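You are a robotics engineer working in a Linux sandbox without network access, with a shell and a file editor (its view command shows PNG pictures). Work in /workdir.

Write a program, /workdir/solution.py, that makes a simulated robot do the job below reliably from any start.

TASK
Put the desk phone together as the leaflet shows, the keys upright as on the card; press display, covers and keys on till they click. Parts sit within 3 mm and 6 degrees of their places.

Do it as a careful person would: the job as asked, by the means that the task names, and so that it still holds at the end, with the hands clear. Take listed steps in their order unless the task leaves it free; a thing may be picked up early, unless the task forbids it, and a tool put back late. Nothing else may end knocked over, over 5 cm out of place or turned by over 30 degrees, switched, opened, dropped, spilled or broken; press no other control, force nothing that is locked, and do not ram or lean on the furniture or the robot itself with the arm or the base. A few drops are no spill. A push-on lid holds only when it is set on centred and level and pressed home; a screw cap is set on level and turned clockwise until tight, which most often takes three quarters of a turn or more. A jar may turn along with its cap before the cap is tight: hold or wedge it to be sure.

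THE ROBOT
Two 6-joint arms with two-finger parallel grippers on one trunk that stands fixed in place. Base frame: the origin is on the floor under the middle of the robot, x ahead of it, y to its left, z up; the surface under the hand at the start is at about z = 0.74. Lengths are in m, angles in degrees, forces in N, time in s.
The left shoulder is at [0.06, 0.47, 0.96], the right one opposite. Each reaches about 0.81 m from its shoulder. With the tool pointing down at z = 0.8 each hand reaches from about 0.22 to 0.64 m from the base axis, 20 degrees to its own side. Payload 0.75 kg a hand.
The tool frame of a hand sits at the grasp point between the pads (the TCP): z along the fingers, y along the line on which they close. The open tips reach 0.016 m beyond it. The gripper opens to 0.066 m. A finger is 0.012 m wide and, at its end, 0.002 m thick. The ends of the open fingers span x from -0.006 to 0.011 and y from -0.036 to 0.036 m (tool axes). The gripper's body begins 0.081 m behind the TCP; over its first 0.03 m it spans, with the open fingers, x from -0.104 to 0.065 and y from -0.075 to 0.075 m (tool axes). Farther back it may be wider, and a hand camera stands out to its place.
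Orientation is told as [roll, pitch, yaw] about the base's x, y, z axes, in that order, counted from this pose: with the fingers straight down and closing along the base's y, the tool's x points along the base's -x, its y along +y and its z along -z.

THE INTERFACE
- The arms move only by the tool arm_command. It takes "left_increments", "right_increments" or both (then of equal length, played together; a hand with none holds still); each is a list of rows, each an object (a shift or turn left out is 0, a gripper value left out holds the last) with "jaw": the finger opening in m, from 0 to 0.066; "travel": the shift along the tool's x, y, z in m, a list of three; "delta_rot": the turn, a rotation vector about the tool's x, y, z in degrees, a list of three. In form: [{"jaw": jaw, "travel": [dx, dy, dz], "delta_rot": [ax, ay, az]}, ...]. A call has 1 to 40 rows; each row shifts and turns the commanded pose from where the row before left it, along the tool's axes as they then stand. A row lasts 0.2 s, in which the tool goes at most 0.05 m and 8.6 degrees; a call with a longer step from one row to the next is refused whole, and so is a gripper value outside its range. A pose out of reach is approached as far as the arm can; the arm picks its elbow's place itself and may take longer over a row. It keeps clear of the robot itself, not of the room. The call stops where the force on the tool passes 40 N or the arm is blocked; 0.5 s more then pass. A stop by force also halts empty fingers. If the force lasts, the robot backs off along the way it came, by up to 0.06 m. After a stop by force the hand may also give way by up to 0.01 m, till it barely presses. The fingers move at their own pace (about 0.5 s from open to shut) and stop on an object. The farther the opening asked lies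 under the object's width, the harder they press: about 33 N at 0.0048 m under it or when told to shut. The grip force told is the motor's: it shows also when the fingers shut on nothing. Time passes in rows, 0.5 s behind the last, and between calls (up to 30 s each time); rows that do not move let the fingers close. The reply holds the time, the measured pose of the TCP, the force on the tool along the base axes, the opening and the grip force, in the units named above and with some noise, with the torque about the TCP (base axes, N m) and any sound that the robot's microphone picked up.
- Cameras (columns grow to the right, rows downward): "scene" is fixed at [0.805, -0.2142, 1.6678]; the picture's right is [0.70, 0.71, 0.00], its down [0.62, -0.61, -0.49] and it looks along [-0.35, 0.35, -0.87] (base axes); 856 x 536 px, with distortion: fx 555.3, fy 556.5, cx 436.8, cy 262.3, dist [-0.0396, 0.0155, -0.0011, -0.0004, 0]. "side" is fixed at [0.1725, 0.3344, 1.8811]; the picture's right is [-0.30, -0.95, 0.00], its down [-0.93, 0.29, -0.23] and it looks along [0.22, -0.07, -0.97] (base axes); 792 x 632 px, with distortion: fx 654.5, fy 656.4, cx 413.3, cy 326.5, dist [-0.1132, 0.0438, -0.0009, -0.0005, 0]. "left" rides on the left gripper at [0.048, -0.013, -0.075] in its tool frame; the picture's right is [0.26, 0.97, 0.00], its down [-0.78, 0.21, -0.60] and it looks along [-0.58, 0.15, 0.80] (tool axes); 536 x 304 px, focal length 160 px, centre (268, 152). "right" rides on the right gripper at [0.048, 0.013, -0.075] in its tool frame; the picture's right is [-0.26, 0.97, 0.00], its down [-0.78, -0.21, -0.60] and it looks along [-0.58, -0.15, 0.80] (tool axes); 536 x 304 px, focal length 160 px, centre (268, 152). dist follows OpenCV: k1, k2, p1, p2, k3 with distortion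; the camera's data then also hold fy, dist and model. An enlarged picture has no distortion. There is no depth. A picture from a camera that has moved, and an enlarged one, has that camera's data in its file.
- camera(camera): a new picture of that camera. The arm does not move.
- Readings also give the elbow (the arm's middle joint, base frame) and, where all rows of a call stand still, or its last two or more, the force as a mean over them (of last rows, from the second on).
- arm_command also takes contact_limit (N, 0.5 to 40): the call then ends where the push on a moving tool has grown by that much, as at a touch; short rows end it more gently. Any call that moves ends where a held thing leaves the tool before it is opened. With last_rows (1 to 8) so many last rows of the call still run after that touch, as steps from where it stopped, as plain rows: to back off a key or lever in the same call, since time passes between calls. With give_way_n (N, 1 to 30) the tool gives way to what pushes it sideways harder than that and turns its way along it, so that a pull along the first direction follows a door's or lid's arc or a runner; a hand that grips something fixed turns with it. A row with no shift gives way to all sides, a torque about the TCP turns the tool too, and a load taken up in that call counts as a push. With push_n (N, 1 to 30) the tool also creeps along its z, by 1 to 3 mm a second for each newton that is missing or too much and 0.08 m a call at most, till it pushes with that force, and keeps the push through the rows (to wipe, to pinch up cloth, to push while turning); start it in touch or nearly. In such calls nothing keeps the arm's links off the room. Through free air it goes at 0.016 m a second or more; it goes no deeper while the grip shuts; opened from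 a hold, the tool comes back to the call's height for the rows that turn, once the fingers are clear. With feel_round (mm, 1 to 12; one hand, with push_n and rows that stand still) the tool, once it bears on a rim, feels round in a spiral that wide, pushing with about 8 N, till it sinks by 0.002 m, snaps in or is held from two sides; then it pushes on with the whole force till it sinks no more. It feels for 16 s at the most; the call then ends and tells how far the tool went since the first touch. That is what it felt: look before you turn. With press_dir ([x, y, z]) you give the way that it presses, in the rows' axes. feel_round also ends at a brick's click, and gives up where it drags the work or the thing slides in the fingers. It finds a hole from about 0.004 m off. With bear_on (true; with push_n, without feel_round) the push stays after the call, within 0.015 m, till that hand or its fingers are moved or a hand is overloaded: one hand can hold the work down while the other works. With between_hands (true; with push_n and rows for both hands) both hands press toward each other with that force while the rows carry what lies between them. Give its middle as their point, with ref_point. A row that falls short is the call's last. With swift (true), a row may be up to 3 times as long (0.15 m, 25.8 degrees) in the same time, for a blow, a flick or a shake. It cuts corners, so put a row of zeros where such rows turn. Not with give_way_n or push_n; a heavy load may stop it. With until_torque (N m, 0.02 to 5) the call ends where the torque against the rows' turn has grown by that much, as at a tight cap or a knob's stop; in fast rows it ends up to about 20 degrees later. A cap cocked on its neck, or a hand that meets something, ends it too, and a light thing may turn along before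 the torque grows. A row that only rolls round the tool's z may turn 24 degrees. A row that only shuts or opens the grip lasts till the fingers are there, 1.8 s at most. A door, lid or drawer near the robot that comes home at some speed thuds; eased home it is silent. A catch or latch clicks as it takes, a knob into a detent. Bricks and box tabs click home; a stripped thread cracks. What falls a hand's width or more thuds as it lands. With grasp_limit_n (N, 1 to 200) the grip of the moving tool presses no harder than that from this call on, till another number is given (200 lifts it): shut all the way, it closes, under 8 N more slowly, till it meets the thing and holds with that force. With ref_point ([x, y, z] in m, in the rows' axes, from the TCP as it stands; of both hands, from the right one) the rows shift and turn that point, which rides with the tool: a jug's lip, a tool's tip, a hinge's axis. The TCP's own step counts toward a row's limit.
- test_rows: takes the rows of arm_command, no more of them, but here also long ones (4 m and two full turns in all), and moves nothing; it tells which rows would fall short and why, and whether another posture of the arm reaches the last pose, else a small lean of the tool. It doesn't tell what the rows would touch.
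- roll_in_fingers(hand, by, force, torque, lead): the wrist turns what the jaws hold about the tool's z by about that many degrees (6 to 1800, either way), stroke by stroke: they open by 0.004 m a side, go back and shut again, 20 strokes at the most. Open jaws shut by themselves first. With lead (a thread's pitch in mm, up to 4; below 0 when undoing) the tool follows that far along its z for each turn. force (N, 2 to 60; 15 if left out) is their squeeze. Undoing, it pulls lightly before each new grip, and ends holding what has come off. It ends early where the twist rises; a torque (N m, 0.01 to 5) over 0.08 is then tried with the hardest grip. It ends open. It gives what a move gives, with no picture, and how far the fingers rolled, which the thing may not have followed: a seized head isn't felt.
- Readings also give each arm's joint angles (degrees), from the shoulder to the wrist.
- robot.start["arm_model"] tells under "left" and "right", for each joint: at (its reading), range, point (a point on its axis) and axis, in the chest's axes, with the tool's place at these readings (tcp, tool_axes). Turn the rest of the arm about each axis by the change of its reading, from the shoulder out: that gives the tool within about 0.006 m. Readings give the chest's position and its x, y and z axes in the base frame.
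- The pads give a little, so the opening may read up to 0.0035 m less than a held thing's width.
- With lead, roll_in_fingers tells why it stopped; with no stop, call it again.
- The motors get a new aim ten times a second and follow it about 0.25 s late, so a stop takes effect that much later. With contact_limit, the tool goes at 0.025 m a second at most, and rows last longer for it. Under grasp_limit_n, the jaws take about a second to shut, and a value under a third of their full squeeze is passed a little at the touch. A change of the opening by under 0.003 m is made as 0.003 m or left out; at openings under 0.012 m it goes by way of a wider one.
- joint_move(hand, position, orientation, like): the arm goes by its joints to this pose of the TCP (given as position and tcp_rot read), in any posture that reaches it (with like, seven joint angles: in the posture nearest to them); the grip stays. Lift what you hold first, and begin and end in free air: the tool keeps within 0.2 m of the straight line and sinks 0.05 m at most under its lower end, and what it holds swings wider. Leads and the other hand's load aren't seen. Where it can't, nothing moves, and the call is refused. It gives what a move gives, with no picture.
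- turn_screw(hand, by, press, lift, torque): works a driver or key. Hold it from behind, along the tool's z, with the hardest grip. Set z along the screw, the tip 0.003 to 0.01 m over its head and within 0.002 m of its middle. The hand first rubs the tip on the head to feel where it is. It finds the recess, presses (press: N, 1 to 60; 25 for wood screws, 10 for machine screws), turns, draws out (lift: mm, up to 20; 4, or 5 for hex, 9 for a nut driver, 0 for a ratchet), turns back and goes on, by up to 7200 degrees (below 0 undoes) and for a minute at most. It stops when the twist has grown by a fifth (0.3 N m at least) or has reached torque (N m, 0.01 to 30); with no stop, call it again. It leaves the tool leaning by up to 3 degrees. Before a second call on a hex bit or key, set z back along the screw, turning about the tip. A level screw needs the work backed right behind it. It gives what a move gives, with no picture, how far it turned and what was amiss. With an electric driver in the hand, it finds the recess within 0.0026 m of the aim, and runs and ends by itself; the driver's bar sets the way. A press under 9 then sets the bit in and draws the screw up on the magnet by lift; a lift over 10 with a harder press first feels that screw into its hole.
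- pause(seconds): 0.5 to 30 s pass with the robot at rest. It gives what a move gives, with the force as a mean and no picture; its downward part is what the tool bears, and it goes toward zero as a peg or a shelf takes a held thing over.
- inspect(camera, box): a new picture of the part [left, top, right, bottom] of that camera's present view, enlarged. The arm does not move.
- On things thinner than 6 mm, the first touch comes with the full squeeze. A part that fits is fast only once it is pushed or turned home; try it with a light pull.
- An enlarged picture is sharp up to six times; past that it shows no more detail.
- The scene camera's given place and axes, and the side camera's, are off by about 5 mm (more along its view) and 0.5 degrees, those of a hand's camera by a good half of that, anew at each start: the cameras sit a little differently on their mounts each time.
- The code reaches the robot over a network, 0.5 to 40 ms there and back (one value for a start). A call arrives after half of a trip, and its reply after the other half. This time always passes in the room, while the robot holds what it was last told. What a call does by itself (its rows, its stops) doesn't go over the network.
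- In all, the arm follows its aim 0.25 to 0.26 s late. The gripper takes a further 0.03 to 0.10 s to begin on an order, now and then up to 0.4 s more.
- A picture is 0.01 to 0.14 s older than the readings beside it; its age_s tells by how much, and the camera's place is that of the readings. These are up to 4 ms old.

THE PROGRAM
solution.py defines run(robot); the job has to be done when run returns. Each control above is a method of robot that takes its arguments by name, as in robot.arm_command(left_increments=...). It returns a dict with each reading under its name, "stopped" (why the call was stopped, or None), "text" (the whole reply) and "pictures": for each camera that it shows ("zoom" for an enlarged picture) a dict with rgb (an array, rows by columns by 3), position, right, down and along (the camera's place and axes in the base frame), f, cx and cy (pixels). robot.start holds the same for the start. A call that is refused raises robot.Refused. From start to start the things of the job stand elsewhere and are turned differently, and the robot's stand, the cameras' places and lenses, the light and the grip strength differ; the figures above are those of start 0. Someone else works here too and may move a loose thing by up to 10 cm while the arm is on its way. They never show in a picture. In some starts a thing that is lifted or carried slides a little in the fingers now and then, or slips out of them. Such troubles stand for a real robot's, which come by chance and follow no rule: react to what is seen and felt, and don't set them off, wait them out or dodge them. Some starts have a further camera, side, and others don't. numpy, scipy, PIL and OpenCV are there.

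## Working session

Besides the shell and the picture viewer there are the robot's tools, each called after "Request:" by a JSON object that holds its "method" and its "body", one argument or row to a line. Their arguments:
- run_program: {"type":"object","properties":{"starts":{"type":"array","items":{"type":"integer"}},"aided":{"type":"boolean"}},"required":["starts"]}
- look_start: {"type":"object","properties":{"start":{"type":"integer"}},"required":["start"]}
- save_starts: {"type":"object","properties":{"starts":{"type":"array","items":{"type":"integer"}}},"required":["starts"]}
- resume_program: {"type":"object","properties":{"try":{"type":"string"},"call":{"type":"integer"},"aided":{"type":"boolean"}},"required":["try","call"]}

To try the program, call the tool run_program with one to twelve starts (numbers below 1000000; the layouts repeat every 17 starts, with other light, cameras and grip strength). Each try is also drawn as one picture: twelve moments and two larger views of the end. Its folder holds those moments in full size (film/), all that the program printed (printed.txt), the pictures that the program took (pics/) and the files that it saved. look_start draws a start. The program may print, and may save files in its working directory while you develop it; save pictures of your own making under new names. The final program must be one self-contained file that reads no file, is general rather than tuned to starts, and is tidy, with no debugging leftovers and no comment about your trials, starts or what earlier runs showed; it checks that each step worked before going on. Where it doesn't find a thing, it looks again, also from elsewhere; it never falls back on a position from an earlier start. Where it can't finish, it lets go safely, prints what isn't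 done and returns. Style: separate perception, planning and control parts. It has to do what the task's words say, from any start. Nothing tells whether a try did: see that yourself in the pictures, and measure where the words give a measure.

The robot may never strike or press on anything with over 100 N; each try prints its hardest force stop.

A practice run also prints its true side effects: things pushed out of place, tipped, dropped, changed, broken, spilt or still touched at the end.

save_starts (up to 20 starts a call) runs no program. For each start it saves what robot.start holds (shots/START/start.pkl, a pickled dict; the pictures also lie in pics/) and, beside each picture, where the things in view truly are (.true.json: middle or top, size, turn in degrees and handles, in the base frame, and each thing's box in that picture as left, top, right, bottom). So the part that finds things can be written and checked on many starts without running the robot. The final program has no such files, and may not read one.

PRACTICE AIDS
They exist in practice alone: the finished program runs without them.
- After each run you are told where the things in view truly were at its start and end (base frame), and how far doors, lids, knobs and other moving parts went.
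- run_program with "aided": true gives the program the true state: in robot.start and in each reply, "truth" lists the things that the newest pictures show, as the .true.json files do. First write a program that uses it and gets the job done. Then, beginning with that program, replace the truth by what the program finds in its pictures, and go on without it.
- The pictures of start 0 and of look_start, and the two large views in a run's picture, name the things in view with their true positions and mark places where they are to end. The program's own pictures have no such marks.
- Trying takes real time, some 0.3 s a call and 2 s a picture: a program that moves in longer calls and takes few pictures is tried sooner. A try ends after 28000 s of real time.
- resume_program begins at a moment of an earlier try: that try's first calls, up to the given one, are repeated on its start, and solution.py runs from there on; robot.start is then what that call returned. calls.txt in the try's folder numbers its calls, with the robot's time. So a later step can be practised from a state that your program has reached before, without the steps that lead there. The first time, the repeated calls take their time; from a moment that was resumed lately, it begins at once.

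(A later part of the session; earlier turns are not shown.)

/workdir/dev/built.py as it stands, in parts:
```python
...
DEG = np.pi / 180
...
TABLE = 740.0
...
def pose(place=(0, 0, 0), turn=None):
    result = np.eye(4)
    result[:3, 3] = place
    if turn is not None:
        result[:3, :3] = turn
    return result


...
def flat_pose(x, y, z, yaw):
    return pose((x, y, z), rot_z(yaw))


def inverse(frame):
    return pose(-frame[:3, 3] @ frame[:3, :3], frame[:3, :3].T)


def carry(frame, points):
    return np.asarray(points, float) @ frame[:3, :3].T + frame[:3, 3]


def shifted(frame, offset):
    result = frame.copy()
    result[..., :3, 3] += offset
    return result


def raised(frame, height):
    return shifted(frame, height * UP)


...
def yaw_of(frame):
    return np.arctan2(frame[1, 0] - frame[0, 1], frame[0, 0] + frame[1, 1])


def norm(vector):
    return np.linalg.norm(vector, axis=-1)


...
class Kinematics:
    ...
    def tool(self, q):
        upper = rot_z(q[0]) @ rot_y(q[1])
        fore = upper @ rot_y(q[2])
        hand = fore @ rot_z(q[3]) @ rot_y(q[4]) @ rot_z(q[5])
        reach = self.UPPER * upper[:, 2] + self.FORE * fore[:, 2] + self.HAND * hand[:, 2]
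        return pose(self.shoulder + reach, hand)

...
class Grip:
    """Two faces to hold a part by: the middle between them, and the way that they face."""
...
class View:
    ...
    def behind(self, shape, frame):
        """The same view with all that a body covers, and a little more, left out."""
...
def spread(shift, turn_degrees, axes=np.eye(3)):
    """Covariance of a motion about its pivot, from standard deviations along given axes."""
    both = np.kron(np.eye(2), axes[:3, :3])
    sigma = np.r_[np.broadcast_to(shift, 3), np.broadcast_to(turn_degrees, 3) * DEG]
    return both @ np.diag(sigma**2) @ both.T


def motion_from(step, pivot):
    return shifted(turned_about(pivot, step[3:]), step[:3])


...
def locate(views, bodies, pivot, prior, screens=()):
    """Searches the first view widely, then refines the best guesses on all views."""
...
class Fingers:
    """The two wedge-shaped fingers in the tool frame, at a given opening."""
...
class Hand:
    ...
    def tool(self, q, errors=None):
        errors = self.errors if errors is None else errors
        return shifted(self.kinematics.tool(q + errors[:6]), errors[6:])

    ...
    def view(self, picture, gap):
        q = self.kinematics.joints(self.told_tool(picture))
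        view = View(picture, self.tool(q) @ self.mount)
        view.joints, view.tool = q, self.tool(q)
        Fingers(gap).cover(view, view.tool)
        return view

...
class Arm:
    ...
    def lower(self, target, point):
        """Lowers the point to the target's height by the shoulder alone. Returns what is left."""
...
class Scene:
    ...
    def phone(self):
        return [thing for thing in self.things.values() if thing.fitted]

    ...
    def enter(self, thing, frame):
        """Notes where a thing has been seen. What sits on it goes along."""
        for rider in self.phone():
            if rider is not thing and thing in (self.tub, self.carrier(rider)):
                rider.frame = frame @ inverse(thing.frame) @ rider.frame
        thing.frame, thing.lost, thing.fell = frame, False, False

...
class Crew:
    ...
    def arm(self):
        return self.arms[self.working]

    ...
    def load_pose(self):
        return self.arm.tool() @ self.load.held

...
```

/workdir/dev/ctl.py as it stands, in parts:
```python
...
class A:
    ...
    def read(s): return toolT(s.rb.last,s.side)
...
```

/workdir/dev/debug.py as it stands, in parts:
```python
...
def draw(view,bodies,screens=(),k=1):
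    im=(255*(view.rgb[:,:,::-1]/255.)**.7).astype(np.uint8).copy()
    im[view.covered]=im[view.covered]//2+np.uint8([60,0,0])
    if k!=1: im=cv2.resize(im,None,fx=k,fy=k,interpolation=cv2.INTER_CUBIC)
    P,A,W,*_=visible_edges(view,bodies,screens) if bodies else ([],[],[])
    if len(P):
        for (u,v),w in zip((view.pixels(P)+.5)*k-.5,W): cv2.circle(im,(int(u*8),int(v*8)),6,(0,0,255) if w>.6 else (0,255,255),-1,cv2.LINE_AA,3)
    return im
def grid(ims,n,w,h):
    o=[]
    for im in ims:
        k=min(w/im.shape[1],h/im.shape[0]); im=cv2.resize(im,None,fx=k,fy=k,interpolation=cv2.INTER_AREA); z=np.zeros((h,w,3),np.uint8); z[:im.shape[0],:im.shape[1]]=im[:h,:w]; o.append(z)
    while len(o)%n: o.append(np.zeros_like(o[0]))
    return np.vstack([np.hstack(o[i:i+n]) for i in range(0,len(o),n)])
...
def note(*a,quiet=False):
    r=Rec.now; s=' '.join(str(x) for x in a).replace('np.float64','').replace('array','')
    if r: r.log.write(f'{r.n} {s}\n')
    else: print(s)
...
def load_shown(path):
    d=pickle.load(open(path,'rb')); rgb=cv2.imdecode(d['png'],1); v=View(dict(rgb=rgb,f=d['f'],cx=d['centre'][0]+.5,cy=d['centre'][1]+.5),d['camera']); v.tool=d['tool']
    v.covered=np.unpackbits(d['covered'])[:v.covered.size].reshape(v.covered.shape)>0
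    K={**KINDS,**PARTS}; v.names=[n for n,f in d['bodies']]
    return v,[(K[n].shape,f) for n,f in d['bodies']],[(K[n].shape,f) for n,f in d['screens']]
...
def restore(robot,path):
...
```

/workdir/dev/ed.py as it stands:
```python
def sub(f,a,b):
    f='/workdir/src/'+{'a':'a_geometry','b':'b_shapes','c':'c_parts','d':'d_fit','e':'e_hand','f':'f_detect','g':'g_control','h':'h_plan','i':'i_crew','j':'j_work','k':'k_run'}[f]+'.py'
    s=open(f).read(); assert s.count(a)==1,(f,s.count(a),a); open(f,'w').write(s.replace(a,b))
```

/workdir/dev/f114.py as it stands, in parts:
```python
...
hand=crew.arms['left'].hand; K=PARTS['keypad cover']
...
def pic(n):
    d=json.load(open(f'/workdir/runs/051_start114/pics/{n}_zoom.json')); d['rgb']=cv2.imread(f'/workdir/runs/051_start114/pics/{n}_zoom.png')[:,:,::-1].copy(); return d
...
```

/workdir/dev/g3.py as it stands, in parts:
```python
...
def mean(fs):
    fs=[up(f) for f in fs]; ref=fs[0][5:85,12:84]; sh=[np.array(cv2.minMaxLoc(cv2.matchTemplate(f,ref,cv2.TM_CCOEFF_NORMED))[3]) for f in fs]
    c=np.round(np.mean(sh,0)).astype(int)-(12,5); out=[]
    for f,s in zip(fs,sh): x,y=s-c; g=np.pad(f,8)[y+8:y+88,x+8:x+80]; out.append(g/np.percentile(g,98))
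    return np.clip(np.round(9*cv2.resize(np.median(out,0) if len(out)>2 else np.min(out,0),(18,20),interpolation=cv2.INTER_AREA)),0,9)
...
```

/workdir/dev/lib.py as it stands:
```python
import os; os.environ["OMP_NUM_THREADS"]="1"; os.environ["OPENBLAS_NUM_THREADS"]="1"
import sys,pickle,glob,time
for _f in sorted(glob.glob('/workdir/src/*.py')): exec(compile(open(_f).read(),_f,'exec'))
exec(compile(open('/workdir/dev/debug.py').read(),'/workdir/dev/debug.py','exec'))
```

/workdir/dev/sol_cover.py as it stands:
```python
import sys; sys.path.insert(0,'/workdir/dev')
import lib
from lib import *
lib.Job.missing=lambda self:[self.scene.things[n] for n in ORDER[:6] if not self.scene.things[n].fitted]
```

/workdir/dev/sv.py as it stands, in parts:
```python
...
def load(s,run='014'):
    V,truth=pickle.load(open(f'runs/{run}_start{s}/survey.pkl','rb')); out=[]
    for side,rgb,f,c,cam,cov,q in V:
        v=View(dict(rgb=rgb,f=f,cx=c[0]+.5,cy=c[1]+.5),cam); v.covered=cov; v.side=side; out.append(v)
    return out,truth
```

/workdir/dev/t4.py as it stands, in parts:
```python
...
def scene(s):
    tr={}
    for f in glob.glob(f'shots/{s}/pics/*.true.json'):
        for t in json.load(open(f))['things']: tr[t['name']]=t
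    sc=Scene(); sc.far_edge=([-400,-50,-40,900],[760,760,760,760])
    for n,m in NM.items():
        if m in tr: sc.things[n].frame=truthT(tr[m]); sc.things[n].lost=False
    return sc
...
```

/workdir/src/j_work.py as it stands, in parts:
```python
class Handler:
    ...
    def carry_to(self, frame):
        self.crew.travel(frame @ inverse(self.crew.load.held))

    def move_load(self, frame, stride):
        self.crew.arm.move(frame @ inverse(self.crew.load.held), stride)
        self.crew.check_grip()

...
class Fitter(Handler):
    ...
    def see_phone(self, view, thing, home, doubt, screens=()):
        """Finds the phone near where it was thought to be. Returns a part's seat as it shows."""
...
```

```bash
cd /workdir; cat >> dev/f114.py <<'E'
print('wide search')
job=restore(None,'/workdir/runs/052_start114/ck/cradle_cover.ck'); sc=job.scene
sc.enter(sc.tub,flat_pose(551.4,261.6,740,yaw_of(sc.tub.frame))); T0=sc.tub.frame.copy(); ims=[]
for n in [364,390,412,507]:
    v=hand.view(pic(n),47.2); tool=v.tool; held=held0
    for _ in range(2):
        fit=max((locate([v],[(K.shape,tool@held)],carry(tool,Fingers.TIP),spread((s,.5,s),(3,2*s,3),tool)) for s in (1,4,8)),key=lambda f:f.support)
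        held=inverse(tool)@fit.motion@tool@held
    v2=v.behind(K.shape,tool@held); res=[]
    for dx in range(-48,49,12):
      for dy in range(-48,49,12):
        sc.enter(sc.tub,shifted(T0,(dx,dy,0)))
        f=locate([v2],[p.body for p in sc.phone()],sc.tub.frame[:3,3],spread((4,4,1.2),(.4,.4,2)))
        res.append((f.support,f.motion@sc.tub.frame))
    res.sort(key=lambda r:-r[0]); seen=[]
    for s,T in res:
        if all(norm((T-U)[:2,3])>5 for _,U in seen): seen.append((s,T))
    print(n,[('%.2f'%s,off(T,T0)) for s,T in seen[:3]])
    sc.enter(sc.tub,seen[0][1]); ims.append(draw(v2,[p.body for p in sc.phone()]))
cv2.imwrite('/workdir/view/t.jpg',grid(ims,2,700,400))
E
cd dev; python3 f114.py | sed -n '/wide/,$p'
```

```text
wide search
364 [('0.80', '[-0.0 -0.0 0.9|0.1 0.3 -0.2]'), ('0.65', '[-0.0 17.0 0.7|-0.1 0.1 -0.4]'), ('0.64', '[0.1 27.4 0.8|0.0 0.3 -0.4]')]
390 [('0.68', '[-6.1 16.0 0.1|0.0 0.1 -2.4]'), ('0.60', '[-8.1 -8.2 -1.2|0.1 0.2 -2.3]'), ('0.59', '[-31.1 18.0 1.5|-0.1 0.4 -2.8]')]
412 [('0.74', '[-4.8 16.4 0.7|0.1 -0.1 -2.3]'), ('0.62', '[-4.7 24.8 0.9|0.2 -0.2 -2.1]'), ('0.58', '[-5.7 -5.8 0.8|0.2 0.0 -2.2]')]
507 [('0.75', '[-15.4 22.9 0.7|0.1 -0.0 -2.3]'), ('0.62', '[-15.7 16.1 1.0|0.2 -0.0 -1.9]'), ('0.60', '[-16.3 0.5 0.8|0.1 -0.0 -2.2]')]
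```

```bash
cd /workdir; sed -n 130,313p src/i_crew.py; sed -n '/^def locate/,/^def [a-z]*(/p' src/d_fit.py | head -70
```

```text
                fits = [(locate([view], [(BOARD, start)], view.tool[:3, 3], spread(7, 3.5)), start)
                        for start in (guess @ pose(turn=rot_z(turn * np.pi / 2)) for turn in range(4))]
                fit, start = max(fits, key=lambda pair: pair[0].support)
                note("board", x, y, [round(f.support, 2) for f, _ in fits])  #D
                if fit.support > 0.45:
                    return levelled(fit.motion @ start)
        return None

    def calibrate_on(self, board):
        """Views the board from many sides. The last view tells whether it has lain still."""
        over = [(board[:3, 3] + offset, back) for offset, back in self.EYES_OVER_BOARD]
        stations = [("left", *eye) for eye in (*over, *self.EYES["left"])]
        stations += [("right", *eye) for eye in self.EYES["right"]] + stations[:1]
        sightings = []
        for number, (side, eye, back) in enumerate(stations):
            hand = self.crew.arms[side].hand
            first = all(sighting.hand is not hand for sighting in sightings)
            view = self.view_from(side, eye, board[:3, 3], back, carry(board, BOARD.corners), 60 if first else 25)
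            if view is None:
                continue
            prior = spread(7, 3.5) if first else spread(5, 1.5)
            found = locate([view], [(BOARD, board)], view.tool[:3, 3], prior).motion @ board
            fit = refine([view], [(BOARD, found)], found[:3, 3], spread(10, 3), reaches=(4, 3, 3))
            found = fit.motion @ found
            note("cal", side, round(fit.support, 2), off(found, board), quiet=True)  #D
            if number == len(stations) - 1 and (fit.support < self.ENOUGH or gap_between(found, board)[0] > 3):
                return False
            if fit.support >= self.ENOUGH:
                sightings.append(Sighting.of(hand, view, found, fit.information))
                board = calibrate(sightings, board)
        note("errors", [(a.hand.errors[:6] / DEG, a.hand.errors[6:]) for a in self.crew.arms.values()], len(sightings))  #D
        return all(sum(s.hand is arm.hand for s in sightings) >= 3 for arm in self.crew.arms.values())

    # ---- finding parts ----

    def find(self, things):
        """Looks for those of the things that are lost: round where they were, then everywhere."""
        for attempt in range(5):
            lost = [thing for thing in things if thing.lost]
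            if not lost:
                return
            note("FIND", attempt, [thing.name for thing in lost] if len(lost) < 20 else "all")  #D
            if self.crew.load or (attempt % 2 == 0 and all(thing.frame is not None for thing in lost)):
                table_map = TableMap([view for thing in lost for view in self.around(thing.frame, attempt) if view])
            else:
                table_map = self.sweep(attempt)
            guesses = self.guesses(table_map, lost, attempt)
            if self.scene.map is None:
                self.scene.use_map(table_map)
            for kind, guess in sorted(guesses, key=lambda pair: pair[1][1, 3]):
                if any(thing.lost and thing.kind.name == kind.name for thing in lost):
                    self.examine(kind, guess, (0, 0.6, -0.6)[attempt % 3])

    def around(self, frame, attempt):
        for turn in (0, 120, 240):
            aside = rot_z((turn + 40 * attempt) * DEG)[:, 0] * (60 + 15 * attempt)
            yield self.crew.look_at(levelled(frame)[:3, 3] + aside, 290)

    def sweep(self, attempt):
        views, aside = [], (0, 0, 60, -60, 100)[attempt]
        for side in sorted(self.SWEEPS, key=lambda side: side != self.crew.working):
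            for row, y in enumerate(self.SWEEPS[side]):
                for x in (260, 390, 520, 650)[::-1 if row % 2 else 1]:
                    eye = (np.clip(x - 40, 260, 418 + 0.1 * x), aside + (y if x < 500 or y != -70 else -170), 1040)
                    back = (-1, 0.27 if side == "left" else -0.27, 0)
                    views.append(self.view_from(side, eye, (x, y + aside, TABLE), back))
        return TableMap([view for view in views if view])

    def guesses(self, table_map, lost, spare):
        """Where on a map the lost things may lie, the largest first; with some spare guesses."""
        for body in self.scene.bodies(self.crew.load and self.crew.load.thing):
            table_map.claim(*body)
        guesses = []
        for kind in KINDS.values():
            count = sum(thing.kind.name == kind.name for thing in lost)
            for rank, guess in enumerate(table_map.candidates(kind.shape, kind.tint)[:count + spare] if count else ()):
                guesses.append((kind, guess))
                if rank < count:
                    table_map.claim(kind.shape, guess)
        return guesses

    def examine(self, kind, guess, swerve):
        """Takes a close look at a guess, and enters the thing in the scene if it is there."""
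        shape, size = kind.shape, kind.size
        view = self.crew.look_at(carry(guess, shape.middle), 150 + 0.8 * size, carry(guess, shape.corners), 14, swerve)
        if view is None:
            return
        parts = self.scene.phone_parts() if kind.name == "tub" else [(shape, np.eye(4))]
        oblong = (0, 180) if kind.turns == 1 else (0,)
        turns = (0, 45, 90, 135) if size < 20 else (0, 90, 180, 270) if size > 130 else oblong
        prior, fits = spread((5, 5, 1.5), (0.4, 0.4, 15 if size < 20 else 3)), []
        for start in (guess @ pose(turn=rot_z(turn * DEG)) for turn in turns):
            bodies = [(part, start @ place) for part, place in parts]
            fits.append((locate([view], bodies, carry(start, shape.middle), prior), start))
        fit, start = max(fits, key=lambda pair: pair[0].support)
        name, frame = kind.name, fit.motion @ start
        shown("examine " + kind.name, view, [(shape, frame)], [round(f.support, 2) for f, _ in fits], frame, kind)  #D
        if fit.support >= self.ENOUGH and kind.name == "key":
            name, frame = read_key(view, frame)
        if fit.support >= self.ENOUGH and name and (name == "tub" or not self.scene.things[name].fitted):
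            self.scene.enter(self.scene.things[name], levelled(frame))

    # ---- finding a part that has fallen ----

    def recover(self, thing):
        """Looks for a part that may lie any way up, on the table or on other things."""
        for place, radius in self.likely_places(thing):
            self.rummage(thing, np.r_[place[:2], TABLE + 15], radius)
            if not thing.lost:
                return

    def likely_places(self, thing):
        """Circles to search: where it fell, patches nearby, all over the phone, patches anywhere."""
        def patches(table_map):
            return [(guess[:3, 3], 25) for _, guess in self.guesses(table_map, [thing], 2)]

        yield carry(thing.frame, thing.kind.shape.middle), 45
        yield from patches(TableMap([view for view in self.around(thing.frame, 0) if view]))
        quarters = carry(self.scene.tub.frame, TUB.corners[::2] * 0.55)
        yield from ((place, 75) for place in sorted(quarters, key=lambda place: norm(place - thing.frame[:3, 3])))
        yield from patches(self.sweep(0))

    def from_all_sides(self, thing, place, radius):
        """Views of a circle in which all that is known, but for one thing, is left out."""
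        points = place + radius * QUARTER_TURNS[:, 0] * (1, 1, min(20 / radius, 1))
        views = [self.crew.look_at(place, 150 + 0.7 * radius, points, 3, bearing=(45 + 90 * i) * DEG) for i in range(4)]
        return [explain_away(view, self.scene.bodies(thing), place) for view in views if view]

    def possible_lies(self, thing, place, radius, count=200000):
        """Very many poses of its middle in which a fallen part could lie within a circle."""
        shape, random = thing.kind.shape, np.random.default_rng(0)

        def turned(ways, yaw, tilt):
            yaws, tilts = (random.normal(0, sigma, (count, 3)) * DEG for sigma in ((0, 0, yaw), (tilt, tilt, 0)))
            return (Rotation.from_rotvec(yaws) * Rotation.from_rotvec(tilts)).as_matrix() @ random.choice(ways, count)

        faces, steep = thing.kind.faces, min(30, 1200 / thing.kind.size)
        turns = np.vstack([turned([thing.frame[:3, :3]], 10, 8), turned(faces, 360, 0), turned(faces, 360, steep)])
        middles = random.uniform((*place[:2] - radius, TABLE), (*place[:2] + radius, TABLE + 62), (len(turns), 3))
        depth = np.abs(turns[:, 2]) @ (shape.high - shape.middle)
        room = self.scene.clearance(middles, self.scene.bodies(thing), 60)
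        possible = ((middles[:, 2] - depth > TABLE - 4) & (room > -max(shape.distance(shape.middle), 0) - 1.5)
                    & (room < depth + 0.2 * thing.kind.size))
        return poses(middles[possible], turns[possible])

    def rummage(self, thing, place, radius):
        """Searches a circle for a fallen part, and takes a closer look at the likeliest find."""
        kind, others = thing.kind, self.scene.bodies(thing)
        shape, lies = KINDS[kind.name].shape, self.possible_lies(thing, place, radius)
        views = self.from_all_sides(thing, place, radius + kind.size) if len(lies) else []
        if len(views) < 2:
            return
        frames = [*sift(views, shape, lies) @ pose(-shape.middle), self.scene.seats(thing)[0]]
        best = max((Verdict(views, shape, frame, others, 2) for frame in frames), key=lambda verdict: verdict.evidence)
        rummaged("wide", thing, views, best, others, place, radius, len(lies))  #D
        promising = best.support > self.ENOUGH - 0.12
        views = self.from_all_sides(thing, carry(best.frame, shape.middle), kind.size + 10) if promising else []
        if len(views) < 2:
            return
        frame, half = Verdict(views, shape, best.frame, others, 3, locate).frame, shape.high - shape.middle
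        alike = [frame @ shape.turned(turn) for turn in QUARTER_TURNS if (np.abs(turn) @ half < 1.3 * half).all()]
        verdicts = [Verdict(views, shape, way, others, 2) for way in alike if kind.tumbles or not turns_to_go(way)]
        name, best = self.read_fallen_key(views, verdicts) if kind.name == "key" else (None, None)
        best = best or max(verdicts, key=lambda verdict: verdict.evidence)
        rummaged("close " + str(name), thing, views, best, others, place, radius, sorted(round(v.support, 2) for v in verdicts)[::-1][:9])  #D
        found = self.scene.things.get(name, thing)
        if best.support >= self.ENOUGH and best.evidence > 35 and not found.fitted:
            self.scene.enter(found, shape.settled(best.frame))

    @staticmethod
    def read_fallen_key(views, verdicts):
        """A key's name and the way that it lies. If no print shows, that is where it was least seen."""
        def facing(view, frame):
            return unit(view.eye - frame[:3, 3]) @ frame[:3, 2]

        def print_unseen(verdict):
            return verdict.support - 0.12 * max(facing(view, verdict.frame) for view in views)

        for verdict in sorted(verdicts, key=lambda verdict: -verdict.support):
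            for view, frame in zip(views, verdict.frames):
                name, upright = read_key(view, frame) if facing(view, frame) > 0.35 else (None, None)
                if name and gap_between(upright, frame)[1] < 90 * DEG:
                    return name, verdict
        return None, max(verdicts, key=print_unseen)
def locate(views, bodies, pivot, prior, screens=()):
    """Searches the first view widely, then refines the best guesses on all views."""
    starts = search(views[0], bodies, pivot, prior, screens)
    fits = [refine(views, bodies, pivot, prior, screens, start, (6, 3)) for start in starts]
    if not fits:
        return Fit(np.eye(4))
    best = max(fits, key=lambda fit: fit.support)
    return refine(views, bodies, pivot, prior, screens, best.motion, (4, 3))


def explain_away(view, bodies, pivot):
    """Sets a view's camera right by known bodies and leaves their edges out, so that only the new shows."""
    fit = locate([view], bodies, pivot, spread(2.5, 0.8))
    if fit.support > 0.55 and fit.samples > 40:
        view.camera = inverse(fit.motion) @ view.camera
        points, along, *_ = visible_edges(view, bodies)
        lines = np.stack([view.pixels(points + way * along) for way in (-1.2, 1.2)], 1).round().astype(np.int32)
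        width = round(max(1.5 * view.f / norm(view.eye - pivot), 4))
        view.covered, view.maps = cv2.polylines(view.covered.astype(np.uint8), lines, False, 1, width) > 0, None
    return view


def sift(views, shape, frames):
```

```bash
cd /workdir; python3 - <<'E'
import glob,re,collections,numpy as np
D=collections.defaultdict(list); low=[]
for f in sorted(glob.glob('runs/04[89]_start*/log.txt')+glob.glob('runs/052_start*/log.txt')):
    L=open(f).read().split('\n'); cur=None
    for i,l in enumerate(L):
        m=re.match(r'\d+ PLAN (\w+(?: cover)?)',l)
        if m: cur=m[1]
        m=re.match(r'(\d+) phone ([\d.]+) (\d+) (.*)',l)
        if m:
            nxt=' '.join(L[i+1:i+5]); 
            kind='seat' if 'SEAT' in nxt.split(' phone ')[0] else 'afar' if 'can seat' in nxt.split(' phone ')[0] else 'close/press'
            D[cur,kind].append(float(m[2]))
            if float(m[2])<0.66: low.append((f.split('/')[1],cur,kind,l))
for k,v in sorted(D.items()): print(k,len(v),np.percentile(v,[0,2,10,50,90]).round(2))
print(len(low))
for l in low[:60]: print(*l)
E
sed -n '/^def search/,/^def locate/p' src/d_fit.py;  sed -n '/^def refine/,/^def search/p' src/d_fit.py | head -60
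```

```text
('board', 'afar') 36 [0.72 0.73 0.74 0.8  0.83]
('board', 'seat') 31 [0.69 0.7  0.74 0.78 0.8 ]
('cradle cover', 'afar') 31 [0.75 0.76 0.77 0.8  0.82]
('cradle cover', 'close/press') 35 [0.74 0.75 0.77 0.81 0.83]
('cradle cover', 'seat') 31 [0.72 0.73 0.75 0.78 0.82]
('display', 'afar') 32 [0.7  0.72 0.73 0.78 0.8 ]
('display', 'close/press') 33 [0.74 0.74 0.76 0.78 0.81]
('display', 'seat') 93 [0.66 0.68 0.71 0.75 0.8 ]
('handset', 'afar') 25 [0.77 0.77 0.78 0.8  0.82]
('handset', 'close/press') 28 [0.76 0.77 0.77 0.8  0.82]
('handset', 'seat') 24 [0.74 0.74 0.75 0.78 0.8 ]
('key', 'afar') 335 [0.66 0.74 0.77 0.81 0.83]
('key', 'close/press') 362 [0.57 0.71 0.75 0.79 0.82]
('key', 'seat') 288 [0.6  0.66 0.69 0.75 0.8 ]
('keypad cover', 'afar') 39 [0.71 0.72 0.75 0.79 0.82]
('keypad cover', 'close/press') 76 [0.73 0.74 0.76 0.82 0.84]
('keypad cover', 'seat') 34 [0.68 0.68 0.73 0.82 0.84]
('plunger', 'afar') 32 [0.73 0.73 0.74 0.78 0.8 ]
('plunger', 'close/press') 32 [0.68 0.69 0.72 0.74 0.78]
('plunger', 'seat') 31 [0.65 0.68 0.72 0.74 0.76]
('speaker', 'afar') 32 [0.71 0.72 0.75 0.8  0.81]
('speaker', 'close/press') 36 [0.65 0.66 0.68 0.74 0.78]
('speaker', 'seat') 32 [0.66 0.67 0.69 0.73 0.76]
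10
048_start65 key seat 485 phone 0.65 670 [2.8 -1.6 0.4|0.4 0.5 0.6]
048_start70 key seat 612 phone 0.62 813 [1.9 -1.6 1.0|0.8 0.4 0.8]
049_start76 key seat 483 phone 0.65 786 [2.0 -1.9 1.7|0.5 0.3 0.1]
049_start78 key close/press 503 phone 0.57 268 [3.2 -3.8 1.4|-0.0 0.5 -0.9]
049_start78 key seat 534 phone 0.6 540 [1.0 1.6 1.5|-0.2 -0.2 0.2]
049_start78 key seat 595 phone 0.6 636 [1.3 2.0 1.8|0.3 0.0 -0.1]
049_start78 key seat 760 phone 0.64 822 [1.2 1.6 4.2|0.9 -0.3 -0.1]
049_start80 plunger seat 232 phone 0.65 296 [0.5 -0.6 2.2|-0.4 -0.0 0.3]
049_start81 key close/press 361 phone 0.65 258 [7.8 -2.2 0.5|0.1 -0.2 0.3]
052_start115 speaker close/press 197 phone 0.65 238 [0.1 -0.1 0.7|0.4 -0.0 -0.1]
def search(view, bodies, pivot, prior, screens=(), keep=3):
    """The likeliest motions within a wide prior, by trying many and narrowing down."""
    points, along, weight, *_ = visible_edges(view, bodies, screens)
    if len(points) < 12:
        return []
    points, along = points[evenly(weight, 120)], along[evenly(weight, 120)]
    slopes = pixel_slopes(view, points, across_edges(view, points, along)[2], pivot)
    stiffness, random = np.linalg.inv(prior), np.random.default_rng(0)

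    def scores(steps, level):
        frames = poses(pivot + steps[:, :3], Rotation.from_rotvec(steps[:, 3:]).as_matrix())
        unlikely = ((steps @ stiffness) * steps).sum(1)
        return clearness(view, points - pivot, along, frames, level).mean(1) - 0.004 * unlikely

    def apart(steps, count, pixels):
        images, picked = steps @ slopes.T, []
        left = np.ones(len(steps), bool)
        while left.any() and len(picked) < count:
            picked.append(left.argmax())
            left &= ((images - images[picked[-1]]) ** 2).mean(1) > pixels**2
        return steps[picked]

    steps = random.multivariate_normal(np.zeros(6), 1.4 * prior, 2500)
    for level, jitter, parents in ((4, 7, 30), (4, 4, 24), (2, 3, 16), (2, 2, 10), (1, 1.2, 6)):
        steps = apart(steps[np.argsort(-scores(steps, level))[:300]], parents, jitter)
        near = np.linalg.inv(3 * stiffness + 4 * slopes.T @ slopes / len(slopes) / jitter**2)
        children = np.repeat(steps, 50, 0) + random.multivariate_normal(np.zeros(6), near, 50 * len(steps))
        steps = np.vstack([steps, children])
    steps = apart(steps[np.argsort(-scores(steps, 1))], keep, 3)
    return [motion_from(step, pivot) for step in steps]


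def locate(views, bodies, pivot, prior, screens=()):
def refine(views, bodies, pivot, prior, screens=(), start=np.eye(4), reaches=(9, 5, 3)):
    """Pulls the bodies' edges onto the pictures' nearest steps, ever more narrowly."""
    fit, stiffness = Fit(start), np.linalg.inv(prior)
    for reach in reaches:
        moved = [(shape, fit.motion @ frame) for shape, frame in bodies]
        centre, found = carry(fit.motion, pivot), []
        for view in views:
            points, along, weight, kinds, _ = visible_edges(view, moved, screens)
            if len(points):
                pixels, tangent, normal = across_edges(view, points, along)
                found.append((*steps_across(view, pixels, tangent, normal, kinds, reach),
                              pixel_slopes(view, points, normal, centre), weight))
        if not found:
            return Fit(fit.motion)
        offsets, strength, slopes, weight = (np.concatenate(column) for column in zip(*found))
        so_far, step = step_from(fit.motion, pivot), np.zeros(6)
        for sigma in np.geomspace(reach / 2, max(reach / 5, 0.8), 5):
            miss, trust = nearest_step(offsets, strength, slopes @ step, sigma)
            weighted = slopes.T * (trust * weight / (6 * sigma**2))
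            information = weighted @ slopes
            step += np.linalg.solve(information + stiffness, weighted @ miss - stiffness @ (so_far + step))
        fit = Fit(motion_from(step, centre) @ fit.motion, trust @ weight / weight.sum(),
                  weight.sum(), information)
    return fit


def edge_maps(view):
    """For eight directions, how clearly a step runs through each pixel; and wider spreads."""
    tones = view.tones(1.0)
    gx, gy = cv2.Sobel(tones, -1, 1, 0, scale=1 / 8), cv2.Sobel(tones, -1, 0, 1, scale=1 / 8)
    xx, xy, yy = (cv2.transform(v, np.ones((1, 3))) for v in (gx * gx, gx * gy, gy * gy))
    power = np.sqrt((xx - yy) ** 2 + 4 * xy**2)
    clear = power / (power + np.float32(0.035**2))
    blind = view.covered.copy()
    blind[[0, -1]], blind[:, [0, -1]] = True, True
    cosine, sine = (xx - yy) / (power + 1e-9), 2 * xy / (power + 1e-9)
    maps = {1: [], 2: [], 4: []}
    for angle in np.arange(8) * np.pi / 4:
        layer = clear * np.maximum(2 * (cosine * np.float32(np.cos(angle)) + sine * np.float32(np.sin(angle))) - 1, 0)
        layer[blind] = 0
        for level, stack in maps.items():
            if level > 1:
                layer = cv2.dilate(layer, np.ones((3, 3), np.uint8))[::2, ::2]
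            stack.append(cv2.GaussianBlur(layer, (0, 0), 1.0))
    for level, stack in maps.items():
        maps[level] = np.array(stack)
        maps[level][:, blind[::level, ::level]] = 0.2
    return maps


def evenly(weight, count):
    return np.searchsorted(np.cumsum(weight), (np.arange(count) + 0.5) / count * weight.sum())


def clearness(view, points, along, frames, level):
    """For each of many poses of some edge samples, how clearly a step runs along each sample."""
    if view.maps is None:
        view.maps = edge_maps(view)
    ends = np.c_[np.vstack([points, points + along]), np.ones(2 * len(points))].T
    local = np.float32(inverse(view.camera)[:3] @ frames) @ np.float32(ends)
```

```bash
cd /workdir; nproc; cat > dev/alias.py <<'E'
from lib import *
import re, multiprocessing as mp
cases=[]
for f in sorted(glob.glob('/workdir/runs/04[89]_start*/log.txt')):
    L=open(f).read().split('\n'); cur=None
    for i,l in enumerate(L):
        m=re.match(r'\d+ PLAN (\w+(?: cover)?)',l)
        if m: cur=m[1]
        m=re.match(r'(\d+) phone ([\d.]+) (\d+) (.*)',l)
        if m:
            nxt=' '.join(L[i+1:i+5]).split(' phone ')[0]
            kind='seat' if 'SEAT' in nxt else 'afar' if 'can seat' in nxt else 'close'
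            cases.append((cur,kind,os.path.dirname(f)+'/dbg/%04d_phone.pkl'%int(m[1]),float(m[2])))
rng=np.random.default_rng(1); by=collections.defaultdict(list)
for c in cases:
    if c[1]!='seat': by[c[:2]].append(c)
sel=[v[i] for k,v in by.items() for i in rng.permutation(len(v))[:(60 if k[0]=='key' else 25 if k[0]=='keypad cover' else 8)]]
def one(c):
    v,bodies,screens=load_shown(c[2]); rng=np.random.default_rng(hash(c[2])%1000); out=[]
    pivot=bodies[0][1][:3,3]; tubR=bodies[0][1][:3,:3]
    pivot=carry(bodies[0][1],np.array([17.,-32,30]))
    for k in range(4):
        d=[(0,23),(0,-23),(26,0),(-26,0)][rng.integers(4)]+rng.normal(0,4,2) if k<2 else rng.uniform(-35,35,2)
        M=motion_from(np.r_[tubR@np.r_[d,0],0,0,rng.normal(0,1.5)*DEG],pivot)
        doubt=4 if c[1]=='afar' else 1.5
        fit=locate([v],[(s,M@f) for s,f in bodies],carry(M,pivot),spread((doubt,doubt,1.2),(.4,.4,doubt/3)),screens)
        err=norm((carry(fit.motion@M,pivot)-pivot)[:2]); out.append((c[:2],c[3],fit.support,err))
    return out
if __name__=='__main__':
    with mp.Pool(os.cpu_count()) as p: R=sum(p.map(one,sel),[])
    for k in sorted({r[0] for r in R}):
        F=np.array([(r[2],r[1]-r[2]) for r in R if r[0]==k and r[3]>3])
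        print(k,'false',len(F),'accepted %.0f%%'%(100*(F[:,0]>.45).mean()),'support 50/90/max',np.round(100*np.percentile(F[:,0],[50,90,100])),'least gap to true %.2f'%F[:,1].min())
E
cd dev; time python3 alias.py
```

```text
2
('board', 'afar') false 21 accepted 71% support 50/90/max [52. 60. 79.] least gap to true -0.02
('cradle cover', 'afar') false 24 accepted 92% support 50/90/max [54. 60. 67.] least gap to true 0.14
('cradle cover', 'close') false 32 accepted 56% support 50/90/max [47. 56. 58.] least gap to true 0.24
('display', 'afar') false 27 accepted 78% support 50/90/max [49. 57. 61.] least gap to true 0.19
('display', 'close') false 31 accepted 48% support 50/90/max [45. 60. 65.] least gap to true 0.13
('handset', 'afar') false 22 accepted 91% support 50/90/max [56. 65. 70.] least gap to true 0.10
('handset', 'close') false 31 accepted 74% support 50/90/max [53. 66. 68.] least gap to true 0.11
('key', 'afar') false 170 accepted 63% support 50/90/max [48. 59. 67.] least gap to true 0.12
('key', 'close') false 235 accepted 45% support 50/90/max [42. 61. 72.] least gap to true 0.09
('keypad cover', 'afar') false 72 accepted 72% support 50/90/max [53. 63. 67.] least gap to true 0.11
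('keypad cover', 'close') false 97 accepted 30% support 50/90/max [41. 56. 75.] least gap to true 0.06
('plunger', 'afar') false 13 accepted 8% support 50/90/max [41. 44. 46.] least gap to true 0.30
('plunger', 'close') false 31 accepted 0% support 50/90/max [28. 39. 41.] least gap to true 0.32
('speaker', 'afar') false 18 accepted 44% support 50/90/max [43. 52. 53.] least gap to true 0.24
('speaker', 'close') false 32 accepted 38% support 50/90/max [33. 52. 56.] least gap to true 0.15
real	2m29.289s
user	4m39.514s
sys	0m5.806s
```

```bash
cd /workdir; cp -r src dev/src_bak8; grep -n -B2 -A8 "^class Fit" src/d_fit.py; cd dev; python3 - <<'E'
from ed import sub
sub('j','''    HARDEST_PUSH = 33.5

    def __init__(self, crew):
        super().__init__(crew)
        self.pops_seen_to = 0
''','''    HARDEST_PUSH = 33.5

    def __init__(self, crew):
        super().__init__(crew)
        self.pops_seen_to = self.times_phone_lost = 0
''')
sub('j','''    def see_phone(self, view, thing, home, doubt, screens=()):
''','''    def see_phone(self, view, thing, home, doubt, screens=(), enough=0.45):
''')
sub('j','''        prior = spread((doubt, doubt, 1.2), (0.4, 0.4, doubt / 3))
        fit = locate([view], [part.body for part in phone], pivot, prior, screens)
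''','''        fit = locate_among_rivals(view, [part.body for part in phone], pivot, doubt, screens)
''')
sub('j','''        if fit.support < 0.45:
            scene.tub.lost = True
''','''        if fit.support < max(enough - 0.05 * self.times_phone_lost, 0.45):
            scene.tub.lost = True
            self.times_phone_lost += 1
''')
sub('j','''        seat = self.see_phone(view, thing, home, 4)
''','''        seat = self.see_phone(view, thing, home, 4, enough=0.65)
''')
sub('d','''def explain_away(''','''def locate_among_rivals(view, bodies, pivot, doubt, screens=()):
    """Locates bodies on the table. Rows of keys also match fairly well a row off, so a middling fit gets rivals."""
    def fit_from(shift, doubt):
        moved = [(shape, shifted(frame, shift)) for shape, frame in bodies]
        fit = locate([view], moved, pivot + shift, spread((doubt, doubt, 1.2), (0.4, 0.4, doubt / 3)), screens)
        return replace(fit, motion=fit.motion @ pose(shift))

    fit = fit_from(np.zeros(3), doubt)
    shifts = itertools.product(range(-32, 33, 16), repeat=2) if fit.support < 0.7 else ()
    rivals = (fit_from(np.array([x, y, 0.0]), 6) for x, y in shifts)
    better = [rival for rival in rivals
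              if rival.support > max(fit.support + 0.04, 0.66) and rival.samples > 0.5 * fit.samples]
    if better: note("    RIVAL", round(fit.support, 2), round(max(r.support for r in better), 2))  #D
    return max(better, key=lambda rival: rival.support, default=fit)


def explain_away(''')
sub('c','''    rest: float = 0.0  # how far''','''    berth: float = 0.0  # how far along its x it keeps off a taller neighbour till it is nearly that low
    rest: float = 0.0  # how far''')
sub('c','''seat=(29, 0, 19), entry=8, rest=2, grips=(
        Grip((52, 0, 10), 90, 48, 3.2), Grip((52, 0, 11), 90, 48, 2.5, 1), Grip((52, -30, 11), 90, 48, 2.5, 3),
        Grip((0, 25.3, 10), 0, 20.6, 3.5, 1)), press_at=(0, 23)),''','''seat=(29, 0, 19), entry=8, rest=2, grips=(
        Grip((52, 0, 10), 90, 48, 3.2), Grip((52, 0, 11), 90, 48, 2.5, 1), Grip((52, -30, 11), 90, 48, 2.5, 3),
        Grip((0, 25.3, 10), 0, 20.6, 3.5, 1)), berth=3, feels=8, press_at=(0, 23)),''')
sub('j','''        if kind.broad:
            self.carry_to(raised(seat, TABLE + 50 - seat[2, 3]))
        self.move_load(raised(seat, kind.entry + 4), 8 if kind.broad else 12)
        note("  near", off(self.crew.load_pose(), seat))  #D
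''','''        beside = seat @ pose((kind.berth, 0, 0))
        if kind.broad:
            self.carry_to(raised(beside, TABLE + 50 - seat[2, 3]))
        self.move_load(raised(beside, kind.entry + 4), 8 if kind.broad else 12)
        note("  near", off(self.crew.load_pose(), seat))  #D
        if kind.berth:
            arm.lower(raised(beside, kind.entry + 3.5) @ inverse(load.held), load.held[:3, 3])
            note("  passed", off(self.crew.load_pose(), seat))  #D
''')
sub('k','TRIES = 8 ','TRIES = 12 ')
E
sed -i 's/fit=locate(\[v\],\[(s,M@f) for s,f in bodies\],carry(M,pivot),spread((doubt,doubt,1.2),(.4,.4,doubt\/3)),screens)/fit=locate_among_rivals(v,[(s,M@f) for s,f in bodies],carry(M,pivot),doubt,screens)/' alias.py
python3 - <<'E'
s=open('/workdir/dev/alias.py').read()
s=s.replace("(60 if k[0]=='key' else 25 if k[0]=='keypad cover' else 8)","(16 if k[0]=='key' else 10 if k[0]=='keypad cover' else 2)").replace("for k in range(4):","for k in (0,2):")
s=s.replace("for r in R if r[0]==k and r[3]>3])","for r in R if r[0]==k and r[3]>3]).reshape(-1,2)\n        print(k,sum(r[0]==k for r in R),'false:',[(round(r[2],2).item(),int(r[3])) for r in R if r[0]==k and r[3]>3]); continue")
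s=s.replace("from lib import *","import lib\nfrom lib import *\nlib.note=lambda *a,**k:None")
open('/workdir/dev/alias.py','w').write(s)
E
time python3 alias.py
```

```text
123-
124-@dataclass
125:class Fit:
126-    """The rigid motion that lays bodies onto their pictures, and how well it does."""
127-    motion: np.ndarray
128-    support: float = 0.0  # share of the visible edge samples that found their edge
129-    samples: float = 0.0
130-    information: np.ndarray = field(default_factory=lambda: np.zeros((6, 6)))
131-
132-
133-def spread(shift, turn_degrees, axes=np.eye(3)):
('board', 'afar') 4 false: []
('cradle cover', 'afar') 4 false: []
('cradle cover', 'close') 4 false: []
('display', 'afar') 4 false: []
('display', 'close') 4 false: []
('handset', 'afar') 4 false: []
('handset', 'close') 4 false: []
('key', 'afar') 32 false: []
('key', 'close') 32 false: []
('keypad cover', 'afar') 20 false: []
('keypad cover', 'close') 20 false: []
('plunger', 'afar') 4 false: []
('plunger', 'close') 4 false: []
('speaker', 'afar') 4 false: []
('speaker', 'close') 4 false: []
real	9m27.264s
user	17m13.792s
sys	0m20.141s
```

```bash
cd /workdir/dev; cat > alias2.py <<'E'
from alias import *
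def same(c):
    v,bodies,screens=load_shown(c[2]); pivot=carry(bodies[0][1],np.array([17.,-32,30]))
    fit=locate_among_rivals(v,bodies,pivot,3,screens)
    return c,fit.support,norm((carry(fit.motion,pivot)-pivot)[:2])
if __name__=='__main__':
    low=[c for c in cases if c[3]<0.7]; print(len(low),len(cases))
    with mp.Pool(2) as p: R=p.map(same,low)
    for c,s,e in R:
        if e>1.5: print(c,round(s,2),round(e,1))
    print('moved more than 1.5:',sum(e>1.5 for _,_,e in R))
E
time python3 alias2.py; cp sol_cover.py ../solution.py
```

```text
60 1576
moved more than 1.5: 0
real	7m34.979s
user	13m37.718s
sys	0m14.057s
```

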